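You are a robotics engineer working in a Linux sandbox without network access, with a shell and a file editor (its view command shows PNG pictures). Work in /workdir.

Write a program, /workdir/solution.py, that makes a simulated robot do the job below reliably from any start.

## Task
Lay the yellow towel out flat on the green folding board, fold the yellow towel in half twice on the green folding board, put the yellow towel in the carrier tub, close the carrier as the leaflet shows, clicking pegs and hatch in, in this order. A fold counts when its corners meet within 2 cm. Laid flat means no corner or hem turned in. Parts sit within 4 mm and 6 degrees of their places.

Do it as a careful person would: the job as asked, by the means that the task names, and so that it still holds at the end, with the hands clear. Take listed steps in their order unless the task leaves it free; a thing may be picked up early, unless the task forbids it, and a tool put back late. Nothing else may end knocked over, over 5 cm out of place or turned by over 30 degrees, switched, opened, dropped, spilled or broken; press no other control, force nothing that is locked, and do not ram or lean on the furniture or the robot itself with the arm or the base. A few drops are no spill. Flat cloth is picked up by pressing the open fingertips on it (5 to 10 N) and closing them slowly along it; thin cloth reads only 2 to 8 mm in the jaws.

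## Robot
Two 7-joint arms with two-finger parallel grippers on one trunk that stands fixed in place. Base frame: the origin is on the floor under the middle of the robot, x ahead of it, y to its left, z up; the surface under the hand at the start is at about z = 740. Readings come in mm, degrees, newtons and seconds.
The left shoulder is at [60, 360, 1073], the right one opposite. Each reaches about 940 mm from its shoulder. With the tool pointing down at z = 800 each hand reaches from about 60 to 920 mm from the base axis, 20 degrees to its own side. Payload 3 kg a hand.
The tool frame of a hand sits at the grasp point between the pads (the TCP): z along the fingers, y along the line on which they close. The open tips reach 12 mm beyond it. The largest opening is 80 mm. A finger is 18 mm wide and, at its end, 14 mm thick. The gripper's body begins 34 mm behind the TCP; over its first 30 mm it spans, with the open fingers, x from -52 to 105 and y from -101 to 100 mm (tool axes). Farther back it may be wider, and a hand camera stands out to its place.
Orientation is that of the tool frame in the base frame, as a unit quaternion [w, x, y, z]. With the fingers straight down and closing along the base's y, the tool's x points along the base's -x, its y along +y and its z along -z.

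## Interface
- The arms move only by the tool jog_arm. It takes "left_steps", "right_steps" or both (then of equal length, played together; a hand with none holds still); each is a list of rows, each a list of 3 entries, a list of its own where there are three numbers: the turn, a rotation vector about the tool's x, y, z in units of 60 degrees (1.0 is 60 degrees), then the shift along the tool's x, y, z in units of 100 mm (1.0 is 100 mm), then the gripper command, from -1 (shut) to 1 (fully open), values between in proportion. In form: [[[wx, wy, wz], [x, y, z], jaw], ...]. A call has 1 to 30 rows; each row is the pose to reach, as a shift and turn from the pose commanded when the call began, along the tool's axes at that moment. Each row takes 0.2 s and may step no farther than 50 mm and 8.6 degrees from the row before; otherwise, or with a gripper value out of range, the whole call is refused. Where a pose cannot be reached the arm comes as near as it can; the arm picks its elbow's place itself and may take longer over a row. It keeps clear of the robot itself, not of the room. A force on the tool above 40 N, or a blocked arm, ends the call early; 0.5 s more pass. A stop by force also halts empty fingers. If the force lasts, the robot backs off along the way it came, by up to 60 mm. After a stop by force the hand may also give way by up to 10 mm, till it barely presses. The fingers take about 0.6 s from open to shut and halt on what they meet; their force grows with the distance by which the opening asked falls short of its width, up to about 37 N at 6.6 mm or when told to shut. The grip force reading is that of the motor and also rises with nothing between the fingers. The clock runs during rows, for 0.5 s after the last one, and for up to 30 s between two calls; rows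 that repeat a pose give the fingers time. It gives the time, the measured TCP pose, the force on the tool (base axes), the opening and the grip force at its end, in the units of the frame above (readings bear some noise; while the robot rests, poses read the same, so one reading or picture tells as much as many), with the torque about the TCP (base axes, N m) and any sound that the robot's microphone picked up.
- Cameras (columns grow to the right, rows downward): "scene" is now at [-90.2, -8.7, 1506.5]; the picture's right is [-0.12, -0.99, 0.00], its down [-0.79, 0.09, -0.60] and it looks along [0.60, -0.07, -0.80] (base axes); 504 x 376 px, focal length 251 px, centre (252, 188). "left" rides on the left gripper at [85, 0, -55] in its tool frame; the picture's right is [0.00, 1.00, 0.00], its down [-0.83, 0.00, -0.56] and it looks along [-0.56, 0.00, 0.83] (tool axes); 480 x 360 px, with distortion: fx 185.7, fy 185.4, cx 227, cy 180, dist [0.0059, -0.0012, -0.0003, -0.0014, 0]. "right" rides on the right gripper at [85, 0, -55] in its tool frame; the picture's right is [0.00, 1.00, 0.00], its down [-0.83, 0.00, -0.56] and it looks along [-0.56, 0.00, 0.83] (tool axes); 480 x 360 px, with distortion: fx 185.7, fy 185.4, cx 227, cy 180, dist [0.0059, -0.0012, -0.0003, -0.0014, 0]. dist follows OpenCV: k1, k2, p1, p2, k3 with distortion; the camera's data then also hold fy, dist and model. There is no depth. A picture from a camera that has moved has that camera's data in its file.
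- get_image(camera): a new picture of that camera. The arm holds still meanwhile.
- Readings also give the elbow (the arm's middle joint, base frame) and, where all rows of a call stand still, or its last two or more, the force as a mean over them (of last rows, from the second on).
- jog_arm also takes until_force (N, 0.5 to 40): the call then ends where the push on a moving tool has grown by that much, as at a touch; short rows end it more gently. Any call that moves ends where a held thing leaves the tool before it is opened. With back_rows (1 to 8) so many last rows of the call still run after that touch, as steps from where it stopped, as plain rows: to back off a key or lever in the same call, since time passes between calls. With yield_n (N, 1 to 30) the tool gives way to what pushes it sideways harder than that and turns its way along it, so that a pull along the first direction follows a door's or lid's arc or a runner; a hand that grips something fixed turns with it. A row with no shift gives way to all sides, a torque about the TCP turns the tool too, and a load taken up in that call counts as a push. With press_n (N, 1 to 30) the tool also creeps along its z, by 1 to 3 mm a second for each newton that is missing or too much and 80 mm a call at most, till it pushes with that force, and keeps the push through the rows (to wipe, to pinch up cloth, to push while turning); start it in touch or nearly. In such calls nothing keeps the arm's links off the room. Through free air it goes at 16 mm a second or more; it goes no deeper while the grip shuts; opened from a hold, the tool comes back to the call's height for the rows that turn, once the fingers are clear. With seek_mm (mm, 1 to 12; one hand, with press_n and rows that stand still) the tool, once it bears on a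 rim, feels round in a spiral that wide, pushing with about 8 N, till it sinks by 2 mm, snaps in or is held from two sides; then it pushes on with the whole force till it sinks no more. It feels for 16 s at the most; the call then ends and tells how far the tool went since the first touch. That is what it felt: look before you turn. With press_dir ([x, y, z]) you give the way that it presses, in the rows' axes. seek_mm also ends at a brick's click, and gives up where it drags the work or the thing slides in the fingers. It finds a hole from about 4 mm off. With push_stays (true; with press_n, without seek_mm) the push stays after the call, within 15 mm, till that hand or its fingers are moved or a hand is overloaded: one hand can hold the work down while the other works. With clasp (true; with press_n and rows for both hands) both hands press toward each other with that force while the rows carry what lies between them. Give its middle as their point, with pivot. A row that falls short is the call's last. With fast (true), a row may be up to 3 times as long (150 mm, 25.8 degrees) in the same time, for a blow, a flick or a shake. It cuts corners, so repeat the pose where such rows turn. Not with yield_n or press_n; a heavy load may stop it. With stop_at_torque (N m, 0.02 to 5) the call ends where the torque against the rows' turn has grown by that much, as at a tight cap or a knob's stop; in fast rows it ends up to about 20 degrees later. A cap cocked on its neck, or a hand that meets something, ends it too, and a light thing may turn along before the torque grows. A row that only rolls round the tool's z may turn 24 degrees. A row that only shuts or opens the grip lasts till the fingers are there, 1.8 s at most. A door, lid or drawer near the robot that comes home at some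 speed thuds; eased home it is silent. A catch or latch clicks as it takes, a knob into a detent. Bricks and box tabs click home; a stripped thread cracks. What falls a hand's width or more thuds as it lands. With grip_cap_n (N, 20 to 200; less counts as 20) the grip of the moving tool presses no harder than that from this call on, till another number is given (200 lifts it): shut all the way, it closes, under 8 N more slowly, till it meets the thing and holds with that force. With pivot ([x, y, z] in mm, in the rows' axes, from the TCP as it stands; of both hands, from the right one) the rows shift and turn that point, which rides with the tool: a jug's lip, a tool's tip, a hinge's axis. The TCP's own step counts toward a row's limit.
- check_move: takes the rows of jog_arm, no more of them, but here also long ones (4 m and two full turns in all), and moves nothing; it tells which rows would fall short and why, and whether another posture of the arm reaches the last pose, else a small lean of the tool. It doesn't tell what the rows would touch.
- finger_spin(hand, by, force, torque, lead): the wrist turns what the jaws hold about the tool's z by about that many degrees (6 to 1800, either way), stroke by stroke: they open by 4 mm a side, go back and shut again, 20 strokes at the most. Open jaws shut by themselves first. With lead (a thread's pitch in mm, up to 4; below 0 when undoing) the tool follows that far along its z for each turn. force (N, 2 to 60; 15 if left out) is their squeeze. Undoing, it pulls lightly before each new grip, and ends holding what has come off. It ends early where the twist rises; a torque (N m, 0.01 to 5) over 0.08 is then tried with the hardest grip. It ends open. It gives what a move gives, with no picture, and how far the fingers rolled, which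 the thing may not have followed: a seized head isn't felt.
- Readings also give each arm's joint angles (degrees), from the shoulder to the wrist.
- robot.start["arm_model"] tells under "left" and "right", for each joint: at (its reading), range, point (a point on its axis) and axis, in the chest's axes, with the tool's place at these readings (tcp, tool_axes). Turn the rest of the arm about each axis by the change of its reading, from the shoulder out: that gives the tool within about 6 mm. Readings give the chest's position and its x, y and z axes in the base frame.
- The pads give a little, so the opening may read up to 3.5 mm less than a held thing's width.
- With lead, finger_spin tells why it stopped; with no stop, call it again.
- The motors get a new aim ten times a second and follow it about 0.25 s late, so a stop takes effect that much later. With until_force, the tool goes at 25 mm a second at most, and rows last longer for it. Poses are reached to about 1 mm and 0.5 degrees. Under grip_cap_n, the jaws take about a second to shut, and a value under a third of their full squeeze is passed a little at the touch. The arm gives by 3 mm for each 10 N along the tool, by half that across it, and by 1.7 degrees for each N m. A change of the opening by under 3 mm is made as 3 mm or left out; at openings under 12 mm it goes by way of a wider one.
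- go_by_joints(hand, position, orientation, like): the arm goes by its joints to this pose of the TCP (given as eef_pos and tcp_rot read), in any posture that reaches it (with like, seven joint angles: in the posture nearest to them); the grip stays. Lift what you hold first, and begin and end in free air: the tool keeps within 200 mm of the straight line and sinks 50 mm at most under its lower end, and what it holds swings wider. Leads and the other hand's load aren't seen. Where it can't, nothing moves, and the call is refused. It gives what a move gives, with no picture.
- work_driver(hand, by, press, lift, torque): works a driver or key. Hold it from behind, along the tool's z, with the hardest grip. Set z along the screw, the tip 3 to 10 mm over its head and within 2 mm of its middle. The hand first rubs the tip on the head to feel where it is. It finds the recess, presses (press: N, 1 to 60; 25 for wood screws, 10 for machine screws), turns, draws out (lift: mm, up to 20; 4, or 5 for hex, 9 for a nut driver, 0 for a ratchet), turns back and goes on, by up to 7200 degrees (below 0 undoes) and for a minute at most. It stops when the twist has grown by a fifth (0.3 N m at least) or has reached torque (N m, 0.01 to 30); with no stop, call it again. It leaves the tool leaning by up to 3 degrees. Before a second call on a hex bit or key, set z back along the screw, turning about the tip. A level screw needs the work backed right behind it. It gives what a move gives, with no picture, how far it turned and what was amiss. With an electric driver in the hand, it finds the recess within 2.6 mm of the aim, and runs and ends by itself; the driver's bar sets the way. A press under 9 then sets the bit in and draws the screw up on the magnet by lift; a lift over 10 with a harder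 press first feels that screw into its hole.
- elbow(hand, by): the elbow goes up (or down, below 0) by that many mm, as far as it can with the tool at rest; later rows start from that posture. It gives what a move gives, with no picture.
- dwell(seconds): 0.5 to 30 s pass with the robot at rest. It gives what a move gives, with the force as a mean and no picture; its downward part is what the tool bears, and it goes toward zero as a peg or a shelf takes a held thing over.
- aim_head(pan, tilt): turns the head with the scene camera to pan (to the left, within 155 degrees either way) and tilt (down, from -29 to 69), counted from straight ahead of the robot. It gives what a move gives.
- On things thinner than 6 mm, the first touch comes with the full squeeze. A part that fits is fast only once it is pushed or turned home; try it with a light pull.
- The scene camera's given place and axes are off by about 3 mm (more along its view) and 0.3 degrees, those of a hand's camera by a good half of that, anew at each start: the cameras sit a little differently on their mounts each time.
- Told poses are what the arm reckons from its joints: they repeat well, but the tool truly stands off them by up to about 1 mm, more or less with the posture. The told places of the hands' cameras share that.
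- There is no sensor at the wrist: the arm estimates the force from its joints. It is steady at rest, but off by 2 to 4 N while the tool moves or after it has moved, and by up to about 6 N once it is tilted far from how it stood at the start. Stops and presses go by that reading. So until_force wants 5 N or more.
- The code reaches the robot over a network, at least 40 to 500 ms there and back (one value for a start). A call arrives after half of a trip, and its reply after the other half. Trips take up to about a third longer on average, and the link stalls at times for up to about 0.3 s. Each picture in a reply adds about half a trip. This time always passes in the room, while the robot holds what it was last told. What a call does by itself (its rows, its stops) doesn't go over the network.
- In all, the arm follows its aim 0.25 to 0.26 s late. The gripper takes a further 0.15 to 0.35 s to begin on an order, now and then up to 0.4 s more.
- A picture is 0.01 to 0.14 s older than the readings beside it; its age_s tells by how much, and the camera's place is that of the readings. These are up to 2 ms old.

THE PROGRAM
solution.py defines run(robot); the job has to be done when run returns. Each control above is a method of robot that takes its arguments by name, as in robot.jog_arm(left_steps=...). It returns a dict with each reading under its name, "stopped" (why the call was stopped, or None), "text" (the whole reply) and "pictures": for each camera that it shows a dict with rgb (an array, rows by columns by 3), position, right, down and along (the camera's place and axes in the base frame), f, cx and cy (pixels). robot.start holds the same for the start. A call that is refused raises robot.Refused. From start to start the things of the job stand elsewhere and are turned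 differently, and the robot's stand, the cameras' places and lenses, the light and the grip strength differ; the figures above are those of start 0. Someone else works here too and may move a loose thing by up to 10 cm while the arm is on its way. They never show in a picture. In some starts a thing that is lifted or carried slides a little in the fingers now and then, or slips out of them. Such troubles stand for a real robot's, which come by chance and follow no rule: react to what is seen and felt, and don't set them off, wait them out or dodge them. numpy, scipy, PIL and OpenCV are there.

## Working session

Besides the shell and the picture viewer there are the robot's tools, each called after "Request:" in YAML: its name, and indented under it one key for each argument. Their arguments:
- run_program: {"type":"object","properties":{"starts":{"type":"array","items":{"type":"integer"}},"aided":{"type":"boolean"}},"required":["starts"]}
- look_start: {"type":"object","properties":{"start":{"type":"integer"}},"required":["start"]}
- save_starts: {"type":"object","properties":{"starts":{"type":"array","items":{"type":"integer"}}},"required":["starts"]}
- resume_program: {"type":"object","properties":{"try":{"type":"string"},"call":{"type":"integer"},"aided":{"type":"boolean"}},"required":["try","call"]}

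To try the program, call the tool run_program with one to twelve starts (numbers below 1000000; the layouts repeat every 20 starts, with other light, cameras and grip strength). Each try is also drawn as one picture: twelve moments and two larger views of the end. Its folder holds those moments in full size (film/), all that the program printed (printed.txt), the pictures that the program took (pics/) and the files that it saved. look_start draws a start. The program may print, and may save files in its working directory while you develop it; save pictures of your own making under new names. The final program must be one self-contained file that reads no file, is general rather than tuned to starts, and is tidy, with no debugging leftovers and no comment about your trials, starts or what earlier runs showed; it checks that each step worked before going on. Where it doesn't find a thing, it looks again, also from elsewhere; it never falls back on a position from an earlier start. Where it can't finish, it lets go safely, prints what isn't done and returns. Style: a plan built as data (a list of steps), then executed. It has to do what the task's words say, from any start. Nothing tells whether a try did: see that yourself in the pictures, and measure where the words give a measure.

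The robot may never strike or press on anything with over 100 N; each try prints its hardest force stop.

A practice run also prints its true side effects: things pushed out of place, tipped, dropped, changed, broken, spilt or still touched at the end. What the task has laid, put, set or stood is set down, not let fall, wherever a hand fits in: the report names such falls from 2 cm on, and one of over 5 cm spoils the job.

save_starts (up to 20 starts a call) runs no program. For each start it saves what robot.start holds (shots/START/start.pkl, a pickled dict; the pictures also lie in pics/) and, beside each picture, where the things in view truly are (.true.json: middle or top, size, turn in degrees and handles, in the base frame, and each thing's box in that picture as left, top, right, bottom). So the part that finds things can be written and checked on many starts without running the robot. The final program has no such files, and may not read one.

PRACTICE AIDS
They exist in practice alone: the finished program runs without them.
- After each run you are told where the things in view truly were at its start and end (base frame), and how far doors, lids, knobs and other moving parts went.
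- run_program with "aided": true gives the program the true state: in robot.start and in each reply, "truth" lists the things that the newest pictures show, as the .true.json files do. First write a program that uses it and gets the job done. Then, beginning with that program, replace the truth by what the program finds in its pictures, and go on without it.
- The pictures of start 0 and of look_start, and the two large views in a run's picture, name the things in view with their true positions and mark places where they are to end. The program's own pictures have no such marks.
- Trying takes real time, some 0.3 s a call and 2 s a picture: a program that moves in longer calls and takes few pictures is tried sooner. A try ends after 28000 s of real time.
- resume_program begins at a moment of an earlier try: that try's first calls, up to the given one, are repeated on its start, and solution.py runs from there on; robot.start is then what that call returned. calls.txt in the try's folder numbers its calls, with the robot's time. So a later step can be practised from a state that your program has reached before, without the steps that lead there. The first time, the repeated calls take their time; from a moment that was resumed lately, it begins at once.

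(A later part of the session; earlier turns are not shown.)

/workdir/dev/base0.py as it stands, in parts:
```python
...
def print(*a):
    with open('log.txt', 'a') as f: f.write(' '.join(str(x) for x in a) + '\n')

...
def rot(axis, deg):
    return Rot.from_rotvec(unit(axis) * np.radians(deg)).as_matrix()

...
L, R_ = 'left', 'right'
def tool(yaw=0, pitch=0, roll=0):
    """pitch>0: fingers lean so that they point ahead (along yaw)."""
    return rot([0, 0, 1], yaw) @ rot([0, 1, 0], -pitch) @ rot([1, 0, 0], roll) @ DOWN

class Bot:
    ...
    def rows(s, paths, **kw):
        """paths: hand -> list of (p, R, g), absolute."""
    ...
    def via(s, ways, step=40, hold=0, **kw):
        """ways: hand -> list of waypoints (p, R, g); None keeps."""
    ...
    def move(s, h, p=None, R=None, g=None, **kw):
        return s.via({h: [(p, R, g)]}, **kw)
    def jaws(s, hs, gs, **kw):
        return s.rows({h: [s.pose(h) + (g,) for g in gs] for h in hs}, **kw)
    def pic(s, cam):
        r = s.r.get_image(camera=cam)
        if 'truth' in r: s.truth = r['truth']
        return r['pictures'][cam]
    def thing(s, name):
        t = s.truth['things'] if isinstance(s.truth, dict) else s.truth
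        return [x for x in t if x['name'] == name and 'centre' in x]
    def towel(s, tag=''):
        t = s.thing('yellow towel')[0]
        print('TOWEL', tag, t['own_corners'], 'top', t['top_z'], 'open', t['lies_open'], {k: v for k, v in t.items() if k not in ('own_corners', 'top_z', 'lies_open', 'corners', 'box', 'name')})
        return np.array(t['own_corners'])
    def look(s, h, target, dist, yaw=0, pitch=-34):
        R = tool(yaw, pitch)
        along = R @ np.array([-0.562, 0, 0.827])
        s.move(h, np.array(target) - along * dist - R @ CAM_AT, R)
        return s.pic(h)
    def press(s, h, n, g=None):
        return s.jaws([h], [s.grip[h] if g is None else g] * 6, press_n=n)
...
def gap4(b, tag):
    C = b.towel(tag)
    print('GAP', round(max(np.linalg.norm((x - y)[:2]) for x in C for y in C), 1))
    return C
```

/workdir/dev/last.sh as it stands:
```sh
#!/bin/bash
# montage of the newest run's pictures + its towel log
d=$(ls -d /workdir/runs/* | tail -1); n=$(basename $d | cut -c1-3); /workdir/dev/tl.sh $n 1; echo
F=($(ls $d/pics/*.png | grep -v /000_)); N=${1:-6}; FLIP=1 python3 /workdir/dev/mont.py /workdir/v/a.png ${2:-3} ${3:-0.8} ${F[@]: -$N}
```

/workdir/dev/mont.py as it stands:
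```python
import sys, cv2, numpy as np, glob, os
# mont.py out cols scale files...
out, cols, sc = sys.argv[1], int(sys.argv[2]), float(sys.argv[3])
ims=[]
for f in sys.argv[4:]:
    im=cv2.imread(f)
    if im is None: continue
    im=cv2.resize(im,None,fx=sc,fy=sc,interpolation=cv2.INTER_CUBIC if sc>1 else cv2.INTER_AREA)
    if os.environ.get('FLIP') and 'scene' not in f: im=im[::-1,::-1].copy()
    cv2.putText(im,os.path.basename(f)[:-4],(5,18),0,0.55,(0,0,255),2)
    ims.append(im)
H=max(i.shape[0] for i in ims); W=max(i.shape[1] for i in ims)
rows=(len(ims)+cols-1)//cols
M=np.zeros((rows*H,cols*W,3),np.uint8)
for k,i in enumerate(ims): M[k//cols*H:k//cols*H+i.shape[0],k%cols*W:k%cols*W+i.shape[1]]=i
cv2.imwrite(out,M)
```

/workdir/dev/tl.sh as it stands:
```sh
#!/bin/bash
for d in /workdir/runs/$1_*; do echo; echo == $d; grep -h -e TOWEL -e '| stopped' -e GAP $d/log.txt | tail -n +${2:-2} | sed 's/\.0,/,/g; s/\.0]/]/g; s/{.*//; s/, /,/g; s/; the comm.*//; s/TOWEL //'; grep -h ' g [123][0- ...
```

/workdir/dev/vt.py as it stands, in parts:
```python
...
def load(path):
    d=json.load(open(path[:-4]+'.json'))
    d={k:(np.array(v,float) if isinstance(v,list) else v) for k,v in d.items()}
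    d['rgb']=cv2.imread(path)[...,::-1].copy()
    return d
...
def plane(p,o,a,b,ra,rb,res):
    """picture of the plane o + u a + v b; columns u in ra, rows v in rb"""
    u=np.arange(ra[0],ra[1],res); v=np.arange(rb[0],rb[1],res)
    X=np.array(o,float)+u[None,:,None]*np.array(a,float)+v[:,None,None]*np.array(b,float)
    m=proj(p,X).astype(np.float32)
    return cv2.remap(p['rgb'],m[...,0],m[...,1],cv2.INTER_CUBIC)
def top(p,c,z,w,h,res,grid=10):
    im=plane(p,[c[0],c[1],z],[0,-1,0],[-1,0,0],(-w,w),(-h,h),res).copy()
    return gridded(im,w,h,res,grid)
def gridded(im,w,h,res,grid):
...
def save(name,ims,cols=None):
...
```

View /workdir/v/a.png

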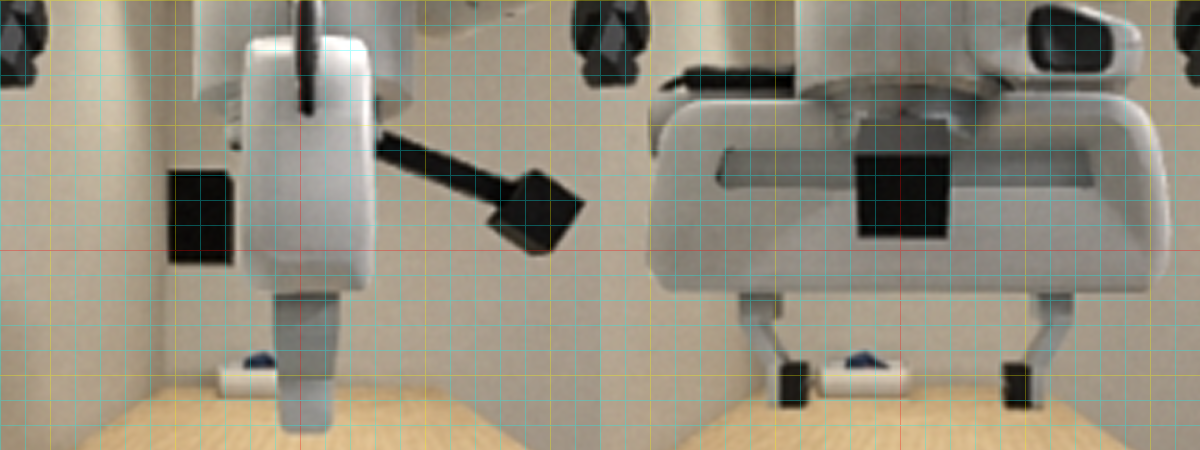

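```bash
cd /workdir/dev; cat > m2.py <<'E'
from vt import *
d='/workdir/runs/009_start15/pics/'
p=load(d+'048_left.png')
a=top(p,[448,227.5],863,110,140,0.4)
q=load(d+'053_left.png')
b=gridded(plane(q,[594,228,800],[-1,0,0],[0,0,-1],(-40,60),(-80,60),0.2).copy(),40,80,0.2,10)
q=load(d+'058_left.png')
c=top(q,[594,228],801,40,40,0.2)
save('a',[a,b,c])
E
python3 m2.py
```

```text
(no output)
```

View /workdir/v/a.png

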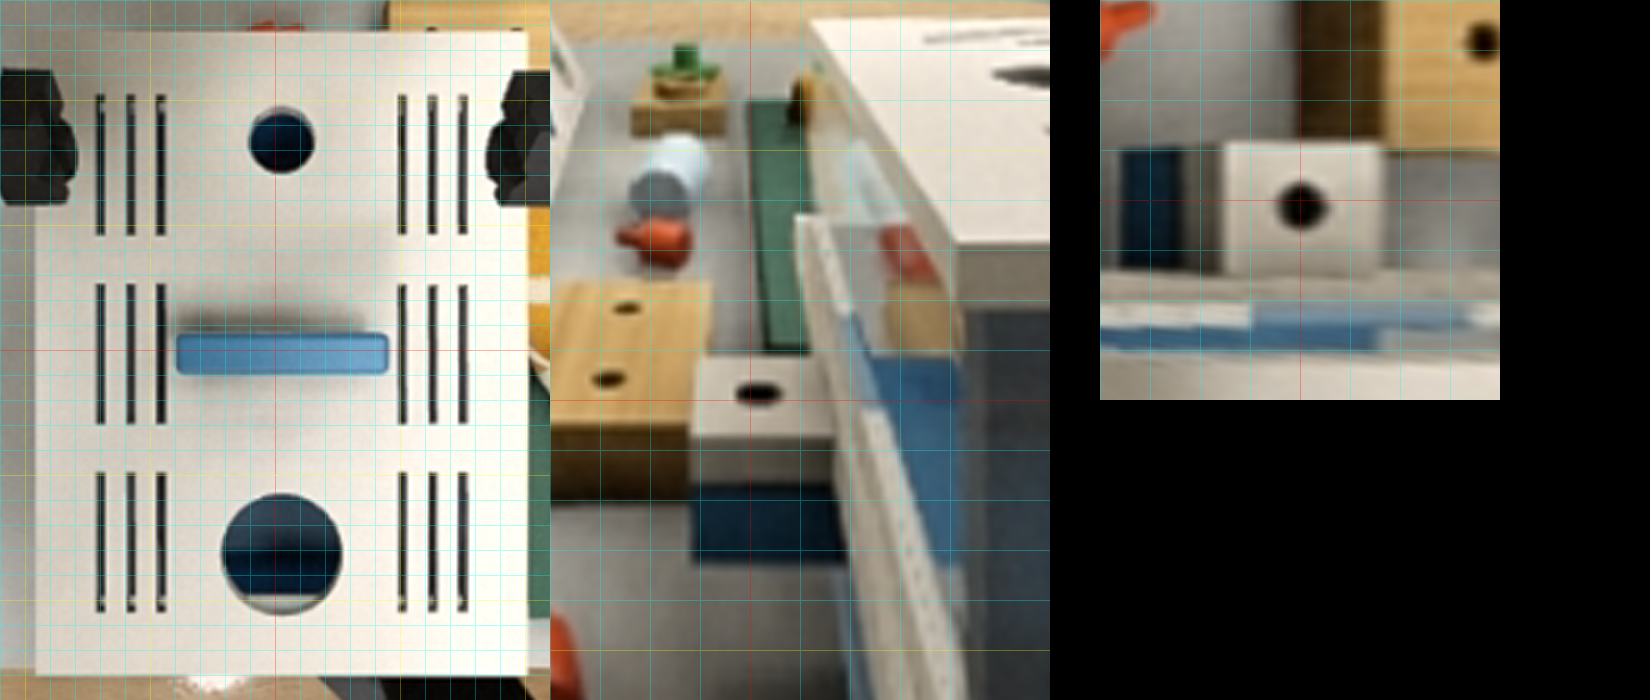

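```bash
cd /workdir/dev
cat > m3.py <<'E'
from vt import *
import pickle
from scipy.spatial.transform import Rotation as Rot
np.set_printoptions(precision=2,suppress=True,linewidth=200)
ims=[]
for n in range(20):
    s=pickle.load(open(f'/workdir/shots/{n}/start.pkl','rb'))
    for h in ('left','right'):
        p=s['pictures'][h]; q=s[h+'_tcp_rot']; R=Rot.from_quat([*q[1:],q[0]]).as_matrix()
        if n<6: print(n,h,R.T@(np.array(p['position'])-s[h+'_eef_pos']),R.T@p['along'],R.T@p['right'],p['f'],p['fy'],p['cx'],p['cy'],p['dist'],p['rgb'].shape)
        if n<12: ims.append(cv2.resize(p['rgb'][::-1,::-1][70:150,130:380],None,fx=1.5,fy=1.5,interpolation=cv2.INTER_CUBIC))
    if n<6: p=s['pictures']['scene']; print('   scene',p['position'],p['f'],p['cx'],p['cy'],p['rgb'].shape, p.keys() if n==0 else '')
save('a',ims,4)
E
python3 m3.py
```

```text
0 left [ 84.89   0.87 -55.27] [-0.56 -0.    0.83] [-0.  1.  0.] 185.7 185.4 227.0 180.0 [ 0.01 -0.   -0.   -0.    0.  ] (360, 480, 3)
0 right [ 84.3  -0.4 -54.6] [-0.56 -0.    0.83] [-0.  1.  0.] 185.7 185.4 227.0 180.0 [ 0.01 -0.   -0.   -0.    0.  ] (360, 480, 3)
   scene [ -90.2   -8.7 1506.5] 250.6 252.0 188.0 (376, 504, 3) dict_keys(['position', 'right', 'down', 'along', 'f', 'cx', 'cy', 'age_s', 'rgb'])
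1 left [ 84.5   0.4 -55.3] [-0.56  0.    0.83] [0. 1. 0.] 185.7 185.4 227.0 180.0 [ 0.01 -0.   -0.   -0.    0.  ] (360, 480, 3)
1 right [ 85.   -0.6 -54.9] [-0.56  0.    0.83] [0. 1. 0.] 185.7 185.4 227.0 180.0 [ 0.01 -0.   -0.   -0.    0.  ] (360, 480, 3)
   scene [ -86.1  -13.6 1513.4] 208.6 252.0 188.0 (376, 504, 3) 
2 left [ 85.     0.97 -55.3 ] [-0.56 -0.    0.83] [-0.  1.  0.] 185.7 185.4 227.0 180.0 [ 0.01 -0.   -0.   -0.    0.  ] (360, 480, 3)
2 right [ 84.91  -0.13 -54.63] [-0.56 -0.    0.83] [-0.  1.  0.] 185.7 185.4 227.0 180.0 [ 0.01 -0.   -0.   -0.    0.  ] (360, 480, 3)
   scene [ -84.8    6.5 1514. ] 216.4 252.0 188.0 (376, 504, 3) 
3 left [ 85.09   0.9  -55.07] [-0.56  0.    0.83] [ 0.  1. -0.] 185.7 185.4 227.0 180.0 [ 0.01 -0.   -0.   -0.    0.  ] (360, 480, 3)
3 right [ 84.4  -0.3 -54.8] [-0.56  0.    0.83] [ 0.  1. -0.] 185.7 185.4 227.0 180.0 [ 0.01 -0.   -0.   -0.    0.  ] (360, 480, 3)
   scene [ -92.   -21.7 1507.5] 195.9 252.0 188.0 (376, 504, 3) 
4 left [ 84.69  -0.8  -55.37] [-0.56 -0.    0.83] [-0.  1.  0.] 185.7 185.4 227.0 180.0 [ 0.01 -0.   -0.   -0.    0.  ] (360, 480, 3)
4 right [ 85.5   0.2 -55.2] [-0.56 -0.    0.83] [-0.  1. -0.] 185.7 185.4 227.0 180.0 [ 0.01 -0.   -0.   -0.    0.  ] (360, 480, 3)
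   scene [ -87.5  -15.  1511.7] 231.3 252.0 188.0 (376, 504, 3) 
5 left [ 85.31  -0.93 -55.13] [-0.56 -0.    0.83] [0. 1. 0.] 185.7 185.4 227.0 180.0 [ 0.01 -0.   -0.   -0.    0.  ] (360, 480, 3)
5 right [ 85.2   0.4 -54.7] [-0.56 -0.    0.83] [0. 1. 0.] 185.7 185.4 227.0 180.0 [ 0.01 -0.   -0.   -0.    0.  ] (360, 480, 3)
   scene [ -84.8    2.9 1513.6] 252.6 252.0 188.0 (376, 504, 3) 
```

View /workdir/v/a.png

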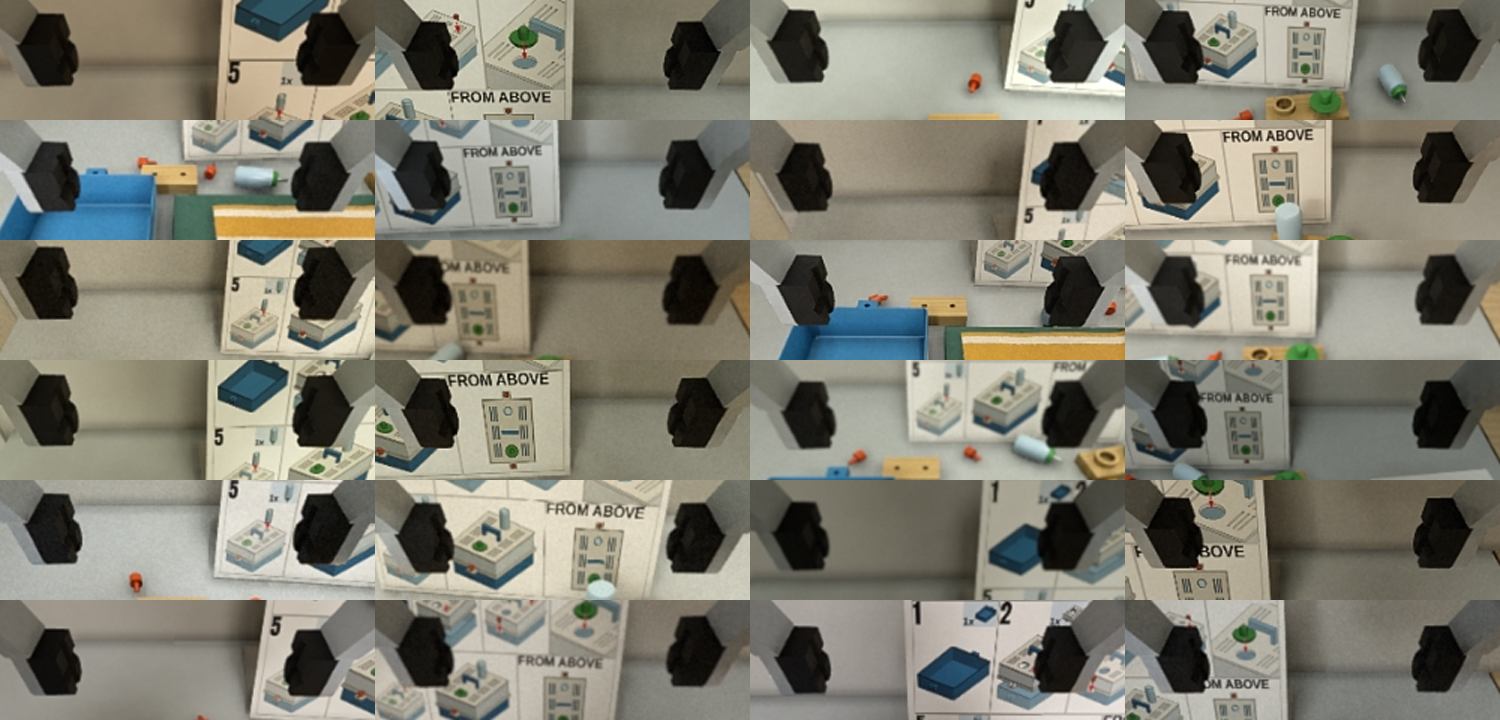

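```bash
cd /workdir/dev; cat > e9.py <<'E'
def close_rows(b, h, path, n):
    for k in range(5):
        r = b.rows({h: path}, press_n=n)
        if not r['stopped']: return
        o = b.last[h + '_opening']
        rest = [x for x in path if x[2] < o - 1] or path[-3:]
        dz = b.pose(h)[0][2] - rest[0][0][2]
        path = [(p + [0, 0, dz], R, g) for p, R, g in rest]
def end_grasp(b, h, edge, inward, R0, thick, W, most):
    ax = np.cross(inward, [0, 0, 1]); s = np.sign(R0[:, 1] @ inward)
    def pose(w, inner):
        R = rot(ax, min(most, np.degrees(np.arcsin(thick / (w + 14))))) @ R0
        return inner - R @ [0, s * w / 2, 12], R
    inner = np.array([*(edge + inward * (W - 9))[:2], 756 + thick])
    p, R = pose(W, inner)
    b.via({h: [(p + [0, 0, 70], R, W), (p + [0, 0, 6], R, W)]}, step=30)
    b.press(h, 7)
    b.pic(h)
    inner[2] += b.pose(h)[0][2] - p[2]
    close_rows(b, h, [pose(w, inner) + (w,) for w in np.arange(W - 3.5, 24, -3.5)] + [pose(24, inner) + (w,) for w in (20, 16, 12, 8, 4, 0, 0, 0)], 7)
    b.pic(h)
def run(robot):
    b = Bot(robot)
    C = gap4(b, 'start')
    tub = np.array(b.thing('carrier tub')[0]['centre'])
    b.via({R_: [([450, -300, 950], tool(0))], L: [([450, 350, 950], tool(-90))]})
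    h = L
    ex, ey = np.eye(3)[:2]
    edge = C.mean(0) - ey * 75 - ex * 4
    end_grasp(b, h, edge, ex, tool(-90), 14.5, 62, 20); b.towel('pinched')
    p = b.pose(h)[0]
    b.via({h: [(p + [10, 0, 30], tool(-90)), (p + [50, 0, 90],), (p + [70, 0, 150],)]}, step=15)
    b.pic(h); b.pic('scene'); gap4(b, 'hung')
    b.look(R_, p + [70, 0, 60], 260, yaw=90, pitch=20)
    b.move(R_, [450, -300, 950], tool(0))
    top = np.array([tub[0] + 10, tub[1] + 55, p[2] + 150])
    b.move(h, top, tool(0), step=25)
    b.pic(h); gap4(b, 'over')
    top[2] = 744 + 12 + 90
    b.move(h, top, step=15)
    b.rows({h: [(top + [0, -78 * (0.5 * t + 0.5 * np.sin(t * np.pi / 2)), -(top[2] - 784) * t], tool(0), 0) for t in np.linspace(0, 1, 11)[1:]]})
    b.pic(h); gap4(b, 'laid')
    b.jaws([h], [25, 35, 45, 50, 50])
    b.pic(h)
    b.via({h: [(b.pose(h)[0] + [0, -15, 30],), (b.pose(h)[0] + [0, -15, 100],)]}, step=15)
    b.look(h, tub, 220)
    gap4(b, 'in tub')
E
cat base0.py e9.py > ../solution.py; tail -4 ../runs/008_start10/calls.txt | cut -c1-150
```

```text
37 76.3 s get_image
38 78.1 s jog_arm
39 79.9 s jog_arm
40 80.0 s get_image
```

Request:
resume_program:
  try: "008_start10"
  call: 40
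  aided: true

```text
start 10: the program ran to its end; ended at 123 s after 22 calls; force stops 1, the hardest at 40 N; side effects: none; picture: runs/010_start10/film.png
truly, at the start (base frame, mm): yellow towel middle [485.0, -55.0, 764.0], its own corners [[613.0, -196.0, 759.0], [615.0, 109.0, 759.0], [446.0, -21.0, 764.0], [355.0, -182.0, 759.0]], 76% lying open; green folding board top [481.0, -53.0, 756.0], turned 91.0 degrees; carrier tub top [498.0, 278.0, 744.0], turned -90.0 degrees; carrier cover middle [502.0, -449.0, 795.0], turned -174.0 degrees; drinking bottle middle [690.0, -158.0, 757.0], turned 116.0 degrees; cover peg middle [694.0, -33.0, 750.0], turned -150.0 degrees; cover peg middle [767.0, 145.0, 750.0], turned 22.0 degrees; feeding hatch middle [700.0, -315.0, 776.0], turned 87.0 degrees; peg block middle [685.0, 163.0, 751.0], turned -90.0 degrees; carrier tub middle [498.0, 278.0, 771.0], turned -90.0 degrees; green folding board middle [481.0, -53.0, 748.0], turned -89.0 degrees; bottle block middle [701.0, -282.0, 757.0], turned -93.0 degrees; leaflet middle [866.0, -141.0, 873.0], turned -94.0 degrees
truly, at the end (base frame, mm): yellow towel middle [520.0, 270.0, 759.0], its own corners [[438.0, 213.0, 764.0], [445.0, 208.0, 747.0], [436.0, 204.0, 752.0], [429.0, 215.0, 758.0]], 26% lying open; green folding board top [481.0, -53.0, 756.0], turned 91.0 degrees; carrier tub top [498.0, 278.0, 744.0], turned -90.0 degrees; carrier cover middle [502.0, -449.0, 795.0], turned -174.0 degrees; drinking bottle middle [690.0, -158.0, 757.0], turned 116.0 degrees; cover peg middle [694.0, -33.0, 750.0], turned -150.0 degrees; cover peg middle [767.0, 145.0, 750.0], turned 22.0 degrees; feeding hatch middle [700.0, -315.0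, 776.0], turned 87.0 degrees; carrier tub middle [498.0, 278.0, 771.0], turned -90.0 degrees; peg block middle [685.0, 163.0, 751.0], turned -90.0 degrees; green folding board middle [481.0, -53.0, 748.0], turned -89.0 degrees; bottle block middle [701.0, -282.0, 757.0], turned -93.0 degrees
```

```bash
cd /workdir; dev/last.sh 9 3 0.85
```

```text
== /workdir/runs/010_start10
start [[440,127,778],[440,123,759],[428,128,766],[437,135,772]] top 795.0 open 0.27 
GAP 13.0
pinched [[470,120,818],[447,106,759],[435,110,759],[438,122,771]] top 818.0 open 0.22 
hung [[553,124,958],[515,111,914],[505,115,918],[512,126,928]] top 958.0 open 0.13 
GAP 48.8
over [[433,336,951],[447,315,907],[440,308,909],[436,311,924]] top 954.0 open 0.13 
GAP 28.9
laid [[436,261,814],[451,229,766],[446,221,768],[439,225,783]] top 814.0 open 0.21 
GAP 41.2
in tub [[438,213,764],[445,208,747],[436,204,752],[429,215,758]] top 781.0 open 0.26 
GAP 17.5
  15.0  14.4  14.1  14.1  14.1
```

View /workdir/v/a.png

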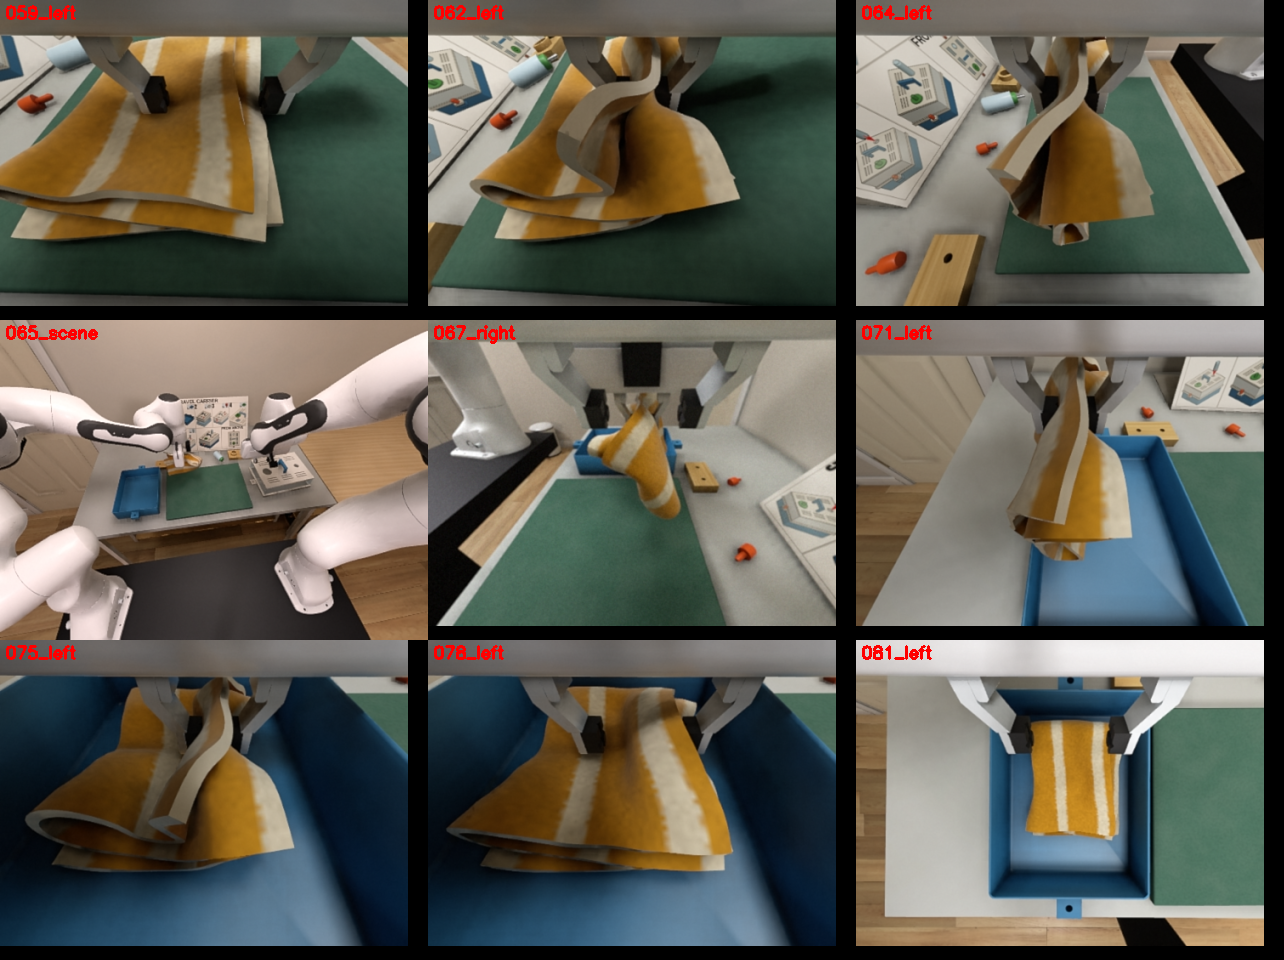

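```bash
cd /workdir/dev
cat > p1_geometry.py <<'E'
# ---------------------------------------------------------------- geometry

def unit(vector):
    vector = np.asarray(vector, float)
    return vector / np.linalg.norm(vector, axis=-1, keepdims=True)


def turn(axis, degrees):
    return Rotation.from_rotvec(unit(axis) * np.radians(degrees)).as_matrix()


def heading(vector):
    return np.degrees(np.arctan2(vector[1], vector[0]))


def toward(degrees):
    return np.array([np.cos(np.radians(degrees)), np.sin(np.radians(degrees)), 0.0])


def wrap(degrees, period=360):
    return (degrees + period / 2) % period - period / 2


def at_height(point, z):
    return np.array([point[0], point[1], z], float)


def span(a, b):
    """Level distance between two points."""
    return float(np.hypot(a[0] - b[0], a[1] - b[1]))


def tool(yaw=0.0, pitch=0.0, roll=0.0):
    """Fingers down with the camera behind them, facing yaw; pitch points them forward."""
    return turn(Z, yaw) @ turn(Y, -pitch) @ turn(X, roll) @ np.diag([-1.0, 1.0, -1.0])


def frame(position, rotation=np.eye(3)):
    pose = np.eye(4)
    pose[:3, :3], pose[:3, 3] = rotation, position
    return pose


def level(x, y, z, yaw):
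    return frame([x, y, z], turn(Z, yaw))


def shifted(pose, by):
    return frame(pose[:3, 3] + by, pose[:3, :3])


def backed(pose, distance):
    return shifted(pose, -distance * pose[:3, 2])


def carry(pose, points):
    """Points of a frame, in the frame above it."""
    return np.asarray(points, float) @ pose[:3, :3].T + pose[:3, 3]


def angle_between(a, b):
    return np.degrees(Rotation.from_matrix(a[:3, :3].T @ b[:3, :3]).magnitude())


def blend(a, b, share):
    swing = Rotation.from_matrix(a[:3, :3].T @ b[:3, :3]).as_rotvec()
    return frame(a[:3, 3] + (b[:3, 3] - a[:3, 3]) * share,
                 a[:3, :3] @ Rotation.from_rotvec(swing * share).as_matrix())


def lattice(*values):
    return np.array(list(itertools.product(*values)), float)


E
cat > p3_arm.py <<'E'
# ---------------------------------------------------------------- arms and obstacles

class Arm:
    """Kinematics of one arm, for many postures at once."""

    def __init__(self, model, chest):
        self.zero = np.array(model['at'], float)
        self.low, self.high = np.array(model['range'], float).T
        self.low[3] = max(self.low[3], STRAIGHT_ELBOW)
        self.points = carry(chest, model['point'])
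        self.axes = unit(model['axis']) @ chest[:3, :3].T
        axes = Rotation.from_matrix(np.array(model['tool_axes'], float).T).as_matrix()
        self.tool = chest @ frame(model['tcp'], axes)

    def forward(self, angles):
        """Tool poses, and a point and the axis of each joint."""
        moved = np.tile(np.eye(4), (len(angles), 1, 1))
        points, axes = [], []
        for point, axis, angle in zip(self.points, self.axes, np.radians(angles - self.zero).T):
            points.append(moved[:, :3, :3] @ point + moved[:, :3, 3])
            axes.append(moved[:, :3, :3] @ axis)
            skew = np.cross(np.eye(3), axis)
            joint = np.tile(np.eye(4), (len(angles), 1, 1))
            joint[:, :3, :3] += (np.sin(angle)[:, None, None] * skew
                                 + (1 - np.cos(angle))[:, None, None] * (skew @ skew))
            joint[:, :3, 3] = point - joint[:, :3, :3] @ point
            moved = moved @ joint
        return moved @ self.tool, np.stack(points, 1), np.stack(axes, 1)

    def strain(self, angles):
        """How awkward postures are, and the slope of that."""
        under = np.clip(1 - (angles - self.low) / JOINT_ROOM, 0, None)
        over = np.clip(1 - (self.high - angles) / JOINT_ROOM, 0, None)
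        twist = np.array([0, 0, 0.4, 0, 0.2, 0, 0]) / 90 ** 2
        cost = (2 * under ** 2 + 2 * over ** 2 + twist * angles ** 2).sum(1)
        return cost, 4 * (over - under) / JOINT_ROOM + 2 * twist * angles

    def refine(self, poses, angles, rounds=12, free_roll=False):
        """Postures near the given ones that reach the poses, and their strain."""
        low, high = self.low + 1, self.high - 1
        if free_roll:
            low[6], high[6] = -np.inf, np.inf
        for count in range(rounds):
            reached, points, axes = self.forward(angles)
            swing = Rotation.from_matrix(poses[:, :3, :3] @ reached[:, :3, :3].transpose(0, 2, 1))
            error = np.hstack([(poses[:, :3, 3] - reached[:, :3, 3]) / 200, swing.as_rotvec()])
            levers = np.cross(axes, reached[:, None, :3, 3] - points) / 200
            jacobian = np.concatenate([levers, axes], 2).transpose(0, 2, 1)
            ease = np.zeros_like(angles)
            if not free_roll and count < rounds - 3:
                ease = np.clip(-2.0 * self.strain(angles)[1], -0.15, 0.15)
            rest = error[..., None] - jacobian @ ease[..., None]
            gram = jacobian @ jacobian.transpose(0, 2, 1) + 0.004 * np.eye(6)
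            step = ease + (jacobian.transpose(0, 2, 1) @ np.linalg.solve(gram, rest))[..., 0]
            step /= np.maximum(1, np.abs(step).max(1, keepdims=True) / 0.6)
            angles = np.clip(angles + np.degrees(step), low, high)
        return angles, np.where(np.linalg.norm(error, axis=1) < 0.004, self.strain(angles)[0], np.inf)

    def solve(self, poses):
        """The easiest posture for each pose, and its strain (infinite out of reach)."""
        poses = np.asarray(poses)
        out = poses[:, :3, 3] - self.points[0]
        facing = -np.degrees(np.arctan2(out[:, 1], out[:, 0]))
        twists = (0, -55, 55)
        seeds = np.concatenate([np.tile([0.0, 15, twist, 120, 0, 50, -45], (len(poses), 1))
                                + np.outer(facing - 0.8 * twist, np.eye(7)[0]) for twist in twists])
        targets = np.concatenate([poses] * len(twists))
        angles, _ = self.refine(targets, seeds, 8, free_roll=True)
        middle = (self.low[6] + self.high[6]) / 2
        angles[:, 6] = middle + wrap(angles[:, 6] - middle)
        angles, strain = self.refine(targets, angles, 18)
        best = strain.reshape(len(twists), -1).argmin(0) * len(poses) + np.arange(len(poses))
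        return angles[best], strain[best]

    def links(self, angles):
        """Tool poses, and balls (x, y, z, radius) that hold the forearm and the wrist."""
        poses, points, _ = self.forward(angles)
        shares = np.linspace(0, 1, 6)[None, :, None]
        centres = points[:, 3, None] * (1 - shares) + points[:, 4, None] * shares
        return poses, np.concatenate([centres, np.full((len(angles), 6, 1), 68.0)], 2)


def hand_balls(opening, margin=0.0):
    """The hand as balls (x, y, z, radius) in the tool frame; the fingertips get no margin."""
    half = opening / 2
    tips = [lattice([-8, 8], side * (half + np.array([1, 13])), [0, 11], [1]) for side in (-1, 1)]
    parts = [lattice([-11, 11], side * (half + np.array([out - 10, out])), [z], [1])
             for side in (-1, 1) for out, z in ((21, -12), (29, -24))]
    parts += [lattice([-14, 14], np.linspace(-92, 92, 15), [-40], [6]),
              lattice([-14, 14], np.linspace(-96, 96, 9), [-56], [8]),
              lattice([-22, 22], np.linspace(-90, 90, 7), [-80, -100], [11]),
              lattice([-49, -31], [-12, 12], [-48, -63, -78], [4]),
              lattice([0], [0], [-125, -160, -200], [50]),
              lattice([0], [0], [-240], [55])]
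    parts += [lattice([x], [-11, 11], [z], [3]) for x, z in ((93, -50), (76, -62), (108, -68), (92, -80), (52, -82))]
    return np.vstack([np.vstack(tips), np.vstack(parts) + [0, 0, 0, margin]])


def box(pose, low, high):
    """An obstacle from two corners in a thing's frame: the way into its axes, and its half sizes."""
    low, high = np.array(low, float), np.array(high, float)
    return np.linalg.inv(pose @ frame((low + high) / 2)), (high - low) / 2


def clearance(balls, boxes):
    """Least distance from each set of balls to the boxes."""
    least = np.full(len(balls), np.inf)
    for inward, half in boxes:
        beyond = np.abs(carry(inward, balls[..., :3])) - half
        distance = np.linalg.norm(np.maximum(beyond, 0), axis=-1) + np.minimum(beyond.max(-1), 0)
        least = np.minimum(least, (distance - balls[..., 3]).min(-1))
    return least


def posed(balls, poses):
    """Balls of the tool frame in the base frame, for each tool pose."""
    poses = np.asarray(poses)
    centres = balls[:, :3] @ poses[:, :3, :3].transpose(0, 2, 1) + poses[:, None, :3, 3]
    return np.concatenate([centres, np.broadcast_to(balls[:, 3:], centres.shape[:2] + (1,))], 2)


E
cat > p0_head.py <<'E'
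"""Fold the towel twice, lay it in the tub and close the carrier as the leaflet shows.

Lengths are in mm, angles in degrees, forces in newtons; poses are 4 x 4 frames.
"""
import itertools

import cv2
import numpy as np
from scipy.optimize import least_squares, minimize
from scipy.spatial.transform import Rotation

X, Y, Z = np.eye(3)
LEFT, RIGHT = HANDS = ('left', 'right')

# The robot.
TIP = 12.0
OPEN = 80.0
STRAIGHT_ELBOW = 32.0
JOINT_ROOM = 22.0

TABLE = 740.0


E
cat p0_head.py p1_geometry.py p3_arm.py > k.py; cat > t1.py <<'E'
from k import *
import pickle, time
np.set_printoptions(precision=1,suppress=True,linewidth=200)
s=pickle.load(open('/workdir/shots/15/start.pkl','rb'))
chest=frame(s['chest position'],np.array(s['chest axes']).T)
A={h:Arm(s['arm_model'][h],chest) for h in HANDS}
print(A['right'].forward(np.array([[104,61,-71,83,58,77,119.],[132,36,-124,150,36,58,-19]]))[0][:,:3,3])
for h,name,P in (('left','near lug',[(302,y) for y in (228,278,328,378,428)]+[(352,378),(452,428)]),('right','near lug',[(302,y) for y in (228,278,328,378,428)]),('left','far lug',[(594,328),(744,428)])):
  for yaw,pitch in ((0,0),(0,10),(0,20),(180,0),(180,-10),(180,10)):
    t=time.time()
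    q,c=A[h].solve([frame([x,y,822],tool(yaw,pitch)) for x,y in P])
    print(h,name,yaw,pitch,c, q[min(2,len(q)-1)].round(), round(time.time()-t,2))
t=time.time(); q,c=A['left'].solve([frame([600,y,822],tool(a,0)) for y in range(-300,500,20) for a in range(0,360,30)]); print(time.time()-t,len(q))
print(c.reshape(-1,12)[::5])
E
python3 t1.py
```

```text
[[ 441.2  234.5  952.5]
 [ 450.7 -299.2  999.1]]
left near lug 0 0 [inf inf inf inf inf inf 0.1] [  7. -16.   1. 173.   1.  11.   7.] 0.02
left near lug 0 10 [1.8 2.  1.8 1.7 2.  1.4 0.2] [   6.   -1.  -20.  171. -113.   -2.   99.] 0.02
left near lug 0 20 [inf inf inf 2.3 1.7 inf 0.8] [  59.  -98.  -79.  173. -102.  105.   63.] 0.02
left near lug 180 0 [inf inf inf inf inf 2.  0.1] [  10.  -16.   -5.  173.   -7.   11. -168.] 0.01
left near lug 180 -10 [1.8 2.2 1.7 1.6 1.9 1.8 0.3] [ -32.   -1.   19.  170. -114.   -3.  -79.] 0.02
left near lug 180 10 [1.6 inf inf inf inf 1.1 0. ] [   5.  -10.    4.  173.    5.   23. -177.] 0.02
right near lug 0 0 [0.7 0.7 0.7 0.8 inf] [-67. -78. 110.  76.  73.  74.  42.] 0.01
right near lug 0 10 [0.7 0.7 0.7 0.8 inf] [-63. -78. 111.  80.  66.  65.  45.] 0.01
right near lug 0 20 [0.7 0.7 0.7 0.8 inf] [-59. -78. 112.  83.  58.  56.  51.] 0.01
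right near lug 180 0 [0.7 0.7 0.7 0.8 inf] [ -67.  -78.  109.   76.   74.   74. -138.] 0.01
right near lug 180 -10 [0.7 0.7 0.7 0.8 inf] [ -62.  -79.  110.   80.   67.   66. -135.] 0.01
right near lug 180 10 [0.7 0.7 0.8 1.  inf] [ -72.  -79.  110.   71.   79.   83. -140.] 0.01
left far lug 0 0 [0. 0.] [-2. 43. -4. 94.  4. 44. -8.] 0.01
left far lug 0 10 [0. 0.] [ -2.  40.  -4. 103.   7.  28. -11.] 0.01
left far lug 0 20 [0. 0.] [ -3.  39.  -2. 109.  12.  12. -16.] 0.01
left far lug 180 0 [0. 0.] [  -3.   43.   -3.   94.    3.   44. -187.] 0.01
left far lug 180 -10 [0. 0.] [  -6.   40.    1.  103.    1.   28. -187.] 0.01
left far lug 180 10 [0. 0.] [  -1.   48.   -6.   82.    4.   60. -188.] 0.01
0.22490859031677246 480
[[inf inf inf inf inf inf inf inf inf inf inf inf]
 [0.  0.  0.  1.6 0.  0.  0.  0.  0.  0.  0.  0. ]
 [0.  0.  0.  0.4 0.  0.  0.  0.  0.  0.  0.  0. ]
 [0.  0.  0.  0.2 0.1 0.  0.  0.  0.  0.  0.  0. ]
 [0.  0.  0.  0.1 0.2 0.  0.  0.  0.  0.  0.  0. ]
 [0.  0.  0.  0.  0.2 0.  0.  0.  0.  0.  0.  0. ]
 [0.  0.  0.  0.  0.2 0.1 0.  0.  0.  0.  0.  0. ]
 [0.  0.  0.  0.  0.1 0.2 0.  0.  0.  0.  0.  0. ]]
```

```bash
cd /workdir/dev; cat > t1.py <<'E'
from k import *
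import pickle, time
np.set_printoptions(precision=1,suppress=True,linewidth=200)
s=pickle.load(open('/workdir/shots/15/start.pkl','rb'))
chest=frame(s['chest position'],np.array(s['chest axes']).T)
A={h:Arm(s['arm_model'][h],chest) for h in HANDS}
rng=np.random.default_rng(0)
for h,x,y,z in (('left',302,428,822),('left',302,428,860),('left',302,328,822),('left',330,428,822),('left',352,378,822),('right',302,428,822)):
  for yaw,pitch in ((0,0),(0,8),(0,20),(0,35)):
    a=A[h]; seeds=rng.uniform(a.low,a.high,(300,7))
    q,c=a.refine(np.array([frame([x,y,z],tool(yaw,pitch))]*300),seeds,60)
    o=np.argsort(c); out=[]
    for i in o:
        if np.isfinite(c[i]) and all(np.abs(q[i]-q[j]).max()>40 for j in out): out.append(i)
    print(h,x,y,z,yaw,pitch,' '.join(f'{c[i]:.1f}{q[i].round().astype(int).tolist()}'.replace(', ',',') for i in out[:3]))
E
python3 t1.py
```

```text
left 302 428 822 0 0 1.0[-59,15,53,154,144,-20,-152] 1.6[41,21,-70,158,-126,-24,101] 1.7[117,-16,-121,155,138,-21,-146]
left 302 428 822 0 8 1.0[-67,8,61,160,143,-10,-151] 1.0[6,5,-40,162,-132,-10,99] 1.4[110,-8,-114,161,138,-10,-144]
left 302 428 822 0 20 1.7[-28,-3,22,168,147,6,-153] 2.0[-126,19,81,169,-143,7,95] 2.1[54,-19,-99,169,-144,7,96]
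left 302 428 822 0 35 
left 302 428 860 0 0 2.1[-87,15,82,154,147,-28,-156] 2.3[91,-17,-96,155,143,-28,-152]
left 302 428 860 0 8 1.3[67,-13,-73,160,144,-19,-152] 1.6[-113,13,107,160,144,-19,-152] 1.7[-104,-13,71,163,-130,-22,100]
left 302 428 860 0 20 1.7[16,-13,-22,168,143,-5,-150] 1.9[13,-13,-55,169,-140,-4,98] 4.9[-161,13,152,167,151,-5,-161]
left 302 428 860 0 35 
left 302 328 822 0 0 1.0[-37,14,55,156,144,-20,-128] 1.6[140,-15,-121,156,140,-20,-124] 2.9[31,11,-29,153,-163,-18,-194]
left 302 328 822 0 8 0.9[-13,4,35,161,144,-9,-123] 1.6[-47,4,75,168,117,-9,-90] 2.0[-96,-7,84,170,-109,-9,98]
left 302 328 822 0 20 2.3[-57,-16,90,170,146,8,-111] 2.4[124,18,-89,171,143,9,-105] 3.7[22,-3,-21,167,-162,5,-197]
left 302 328 822 0 35 
left 330 428 822 0 0 1.2[-53,18,49,149,143,-23,-152] 1.7[100,58,-84,169,89,58,-68] 1.7[-128,61,84,169,-90,60,39]
left 330 428 822 0 8 0.7[-55,11,51,155,142,-13,-149] 0.7[15,9,-46,158,-127,-13,98] 1.3[112,-13,-112,159,122,-14,-126]
left 330 428 822 0 20 1.2[11,1,-17,163,147,4,-153] 1.2[-31,1,24,162,149,4,-155] 1.4[-113,18,74,164,-141,6,98]
left 330 428 822 0 35 3.1[-27,-5,14,171,158,22,-169] 3.4[14,-5,-30,170,160,21,-176]
left 352 378 822 0 0 1.4[-41,20,47,146,143,-24,-142] 1.4[107,60,-83,167,89,59,-57] 1.4[-114,59,84,167,-88,59,50]
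left 352 378 822 0 8 0.6[-35,11,42,153,141,-13,-136] 0.8[42,14,-62,158,-116,-16,100] 1.3[129,-14,-118,158,119,-16,-111]
left 352 378 822 0 20 1.1[78,8,-67,162,144,5,-132] 1.5[-105,20,77,165,-131,12,99] 1.5[-98,-9,110,162,142,6,-128]
left 352 378 822 0 35 3.3[-71,-34,97,172,153,32,-116] 3.4[58,-50,-107,173,-152,34,88]
right 302 428 822 0 0 
right 302 428 822 0 8 
right 302 428 822 0 20 
right 302 428 822 0 35 1.0[90,78,-28,39,-8,61,88] 1.4[75,77,11,36,-50,68,97] 1.9[-85,-81,137,39,9,61,84]
```

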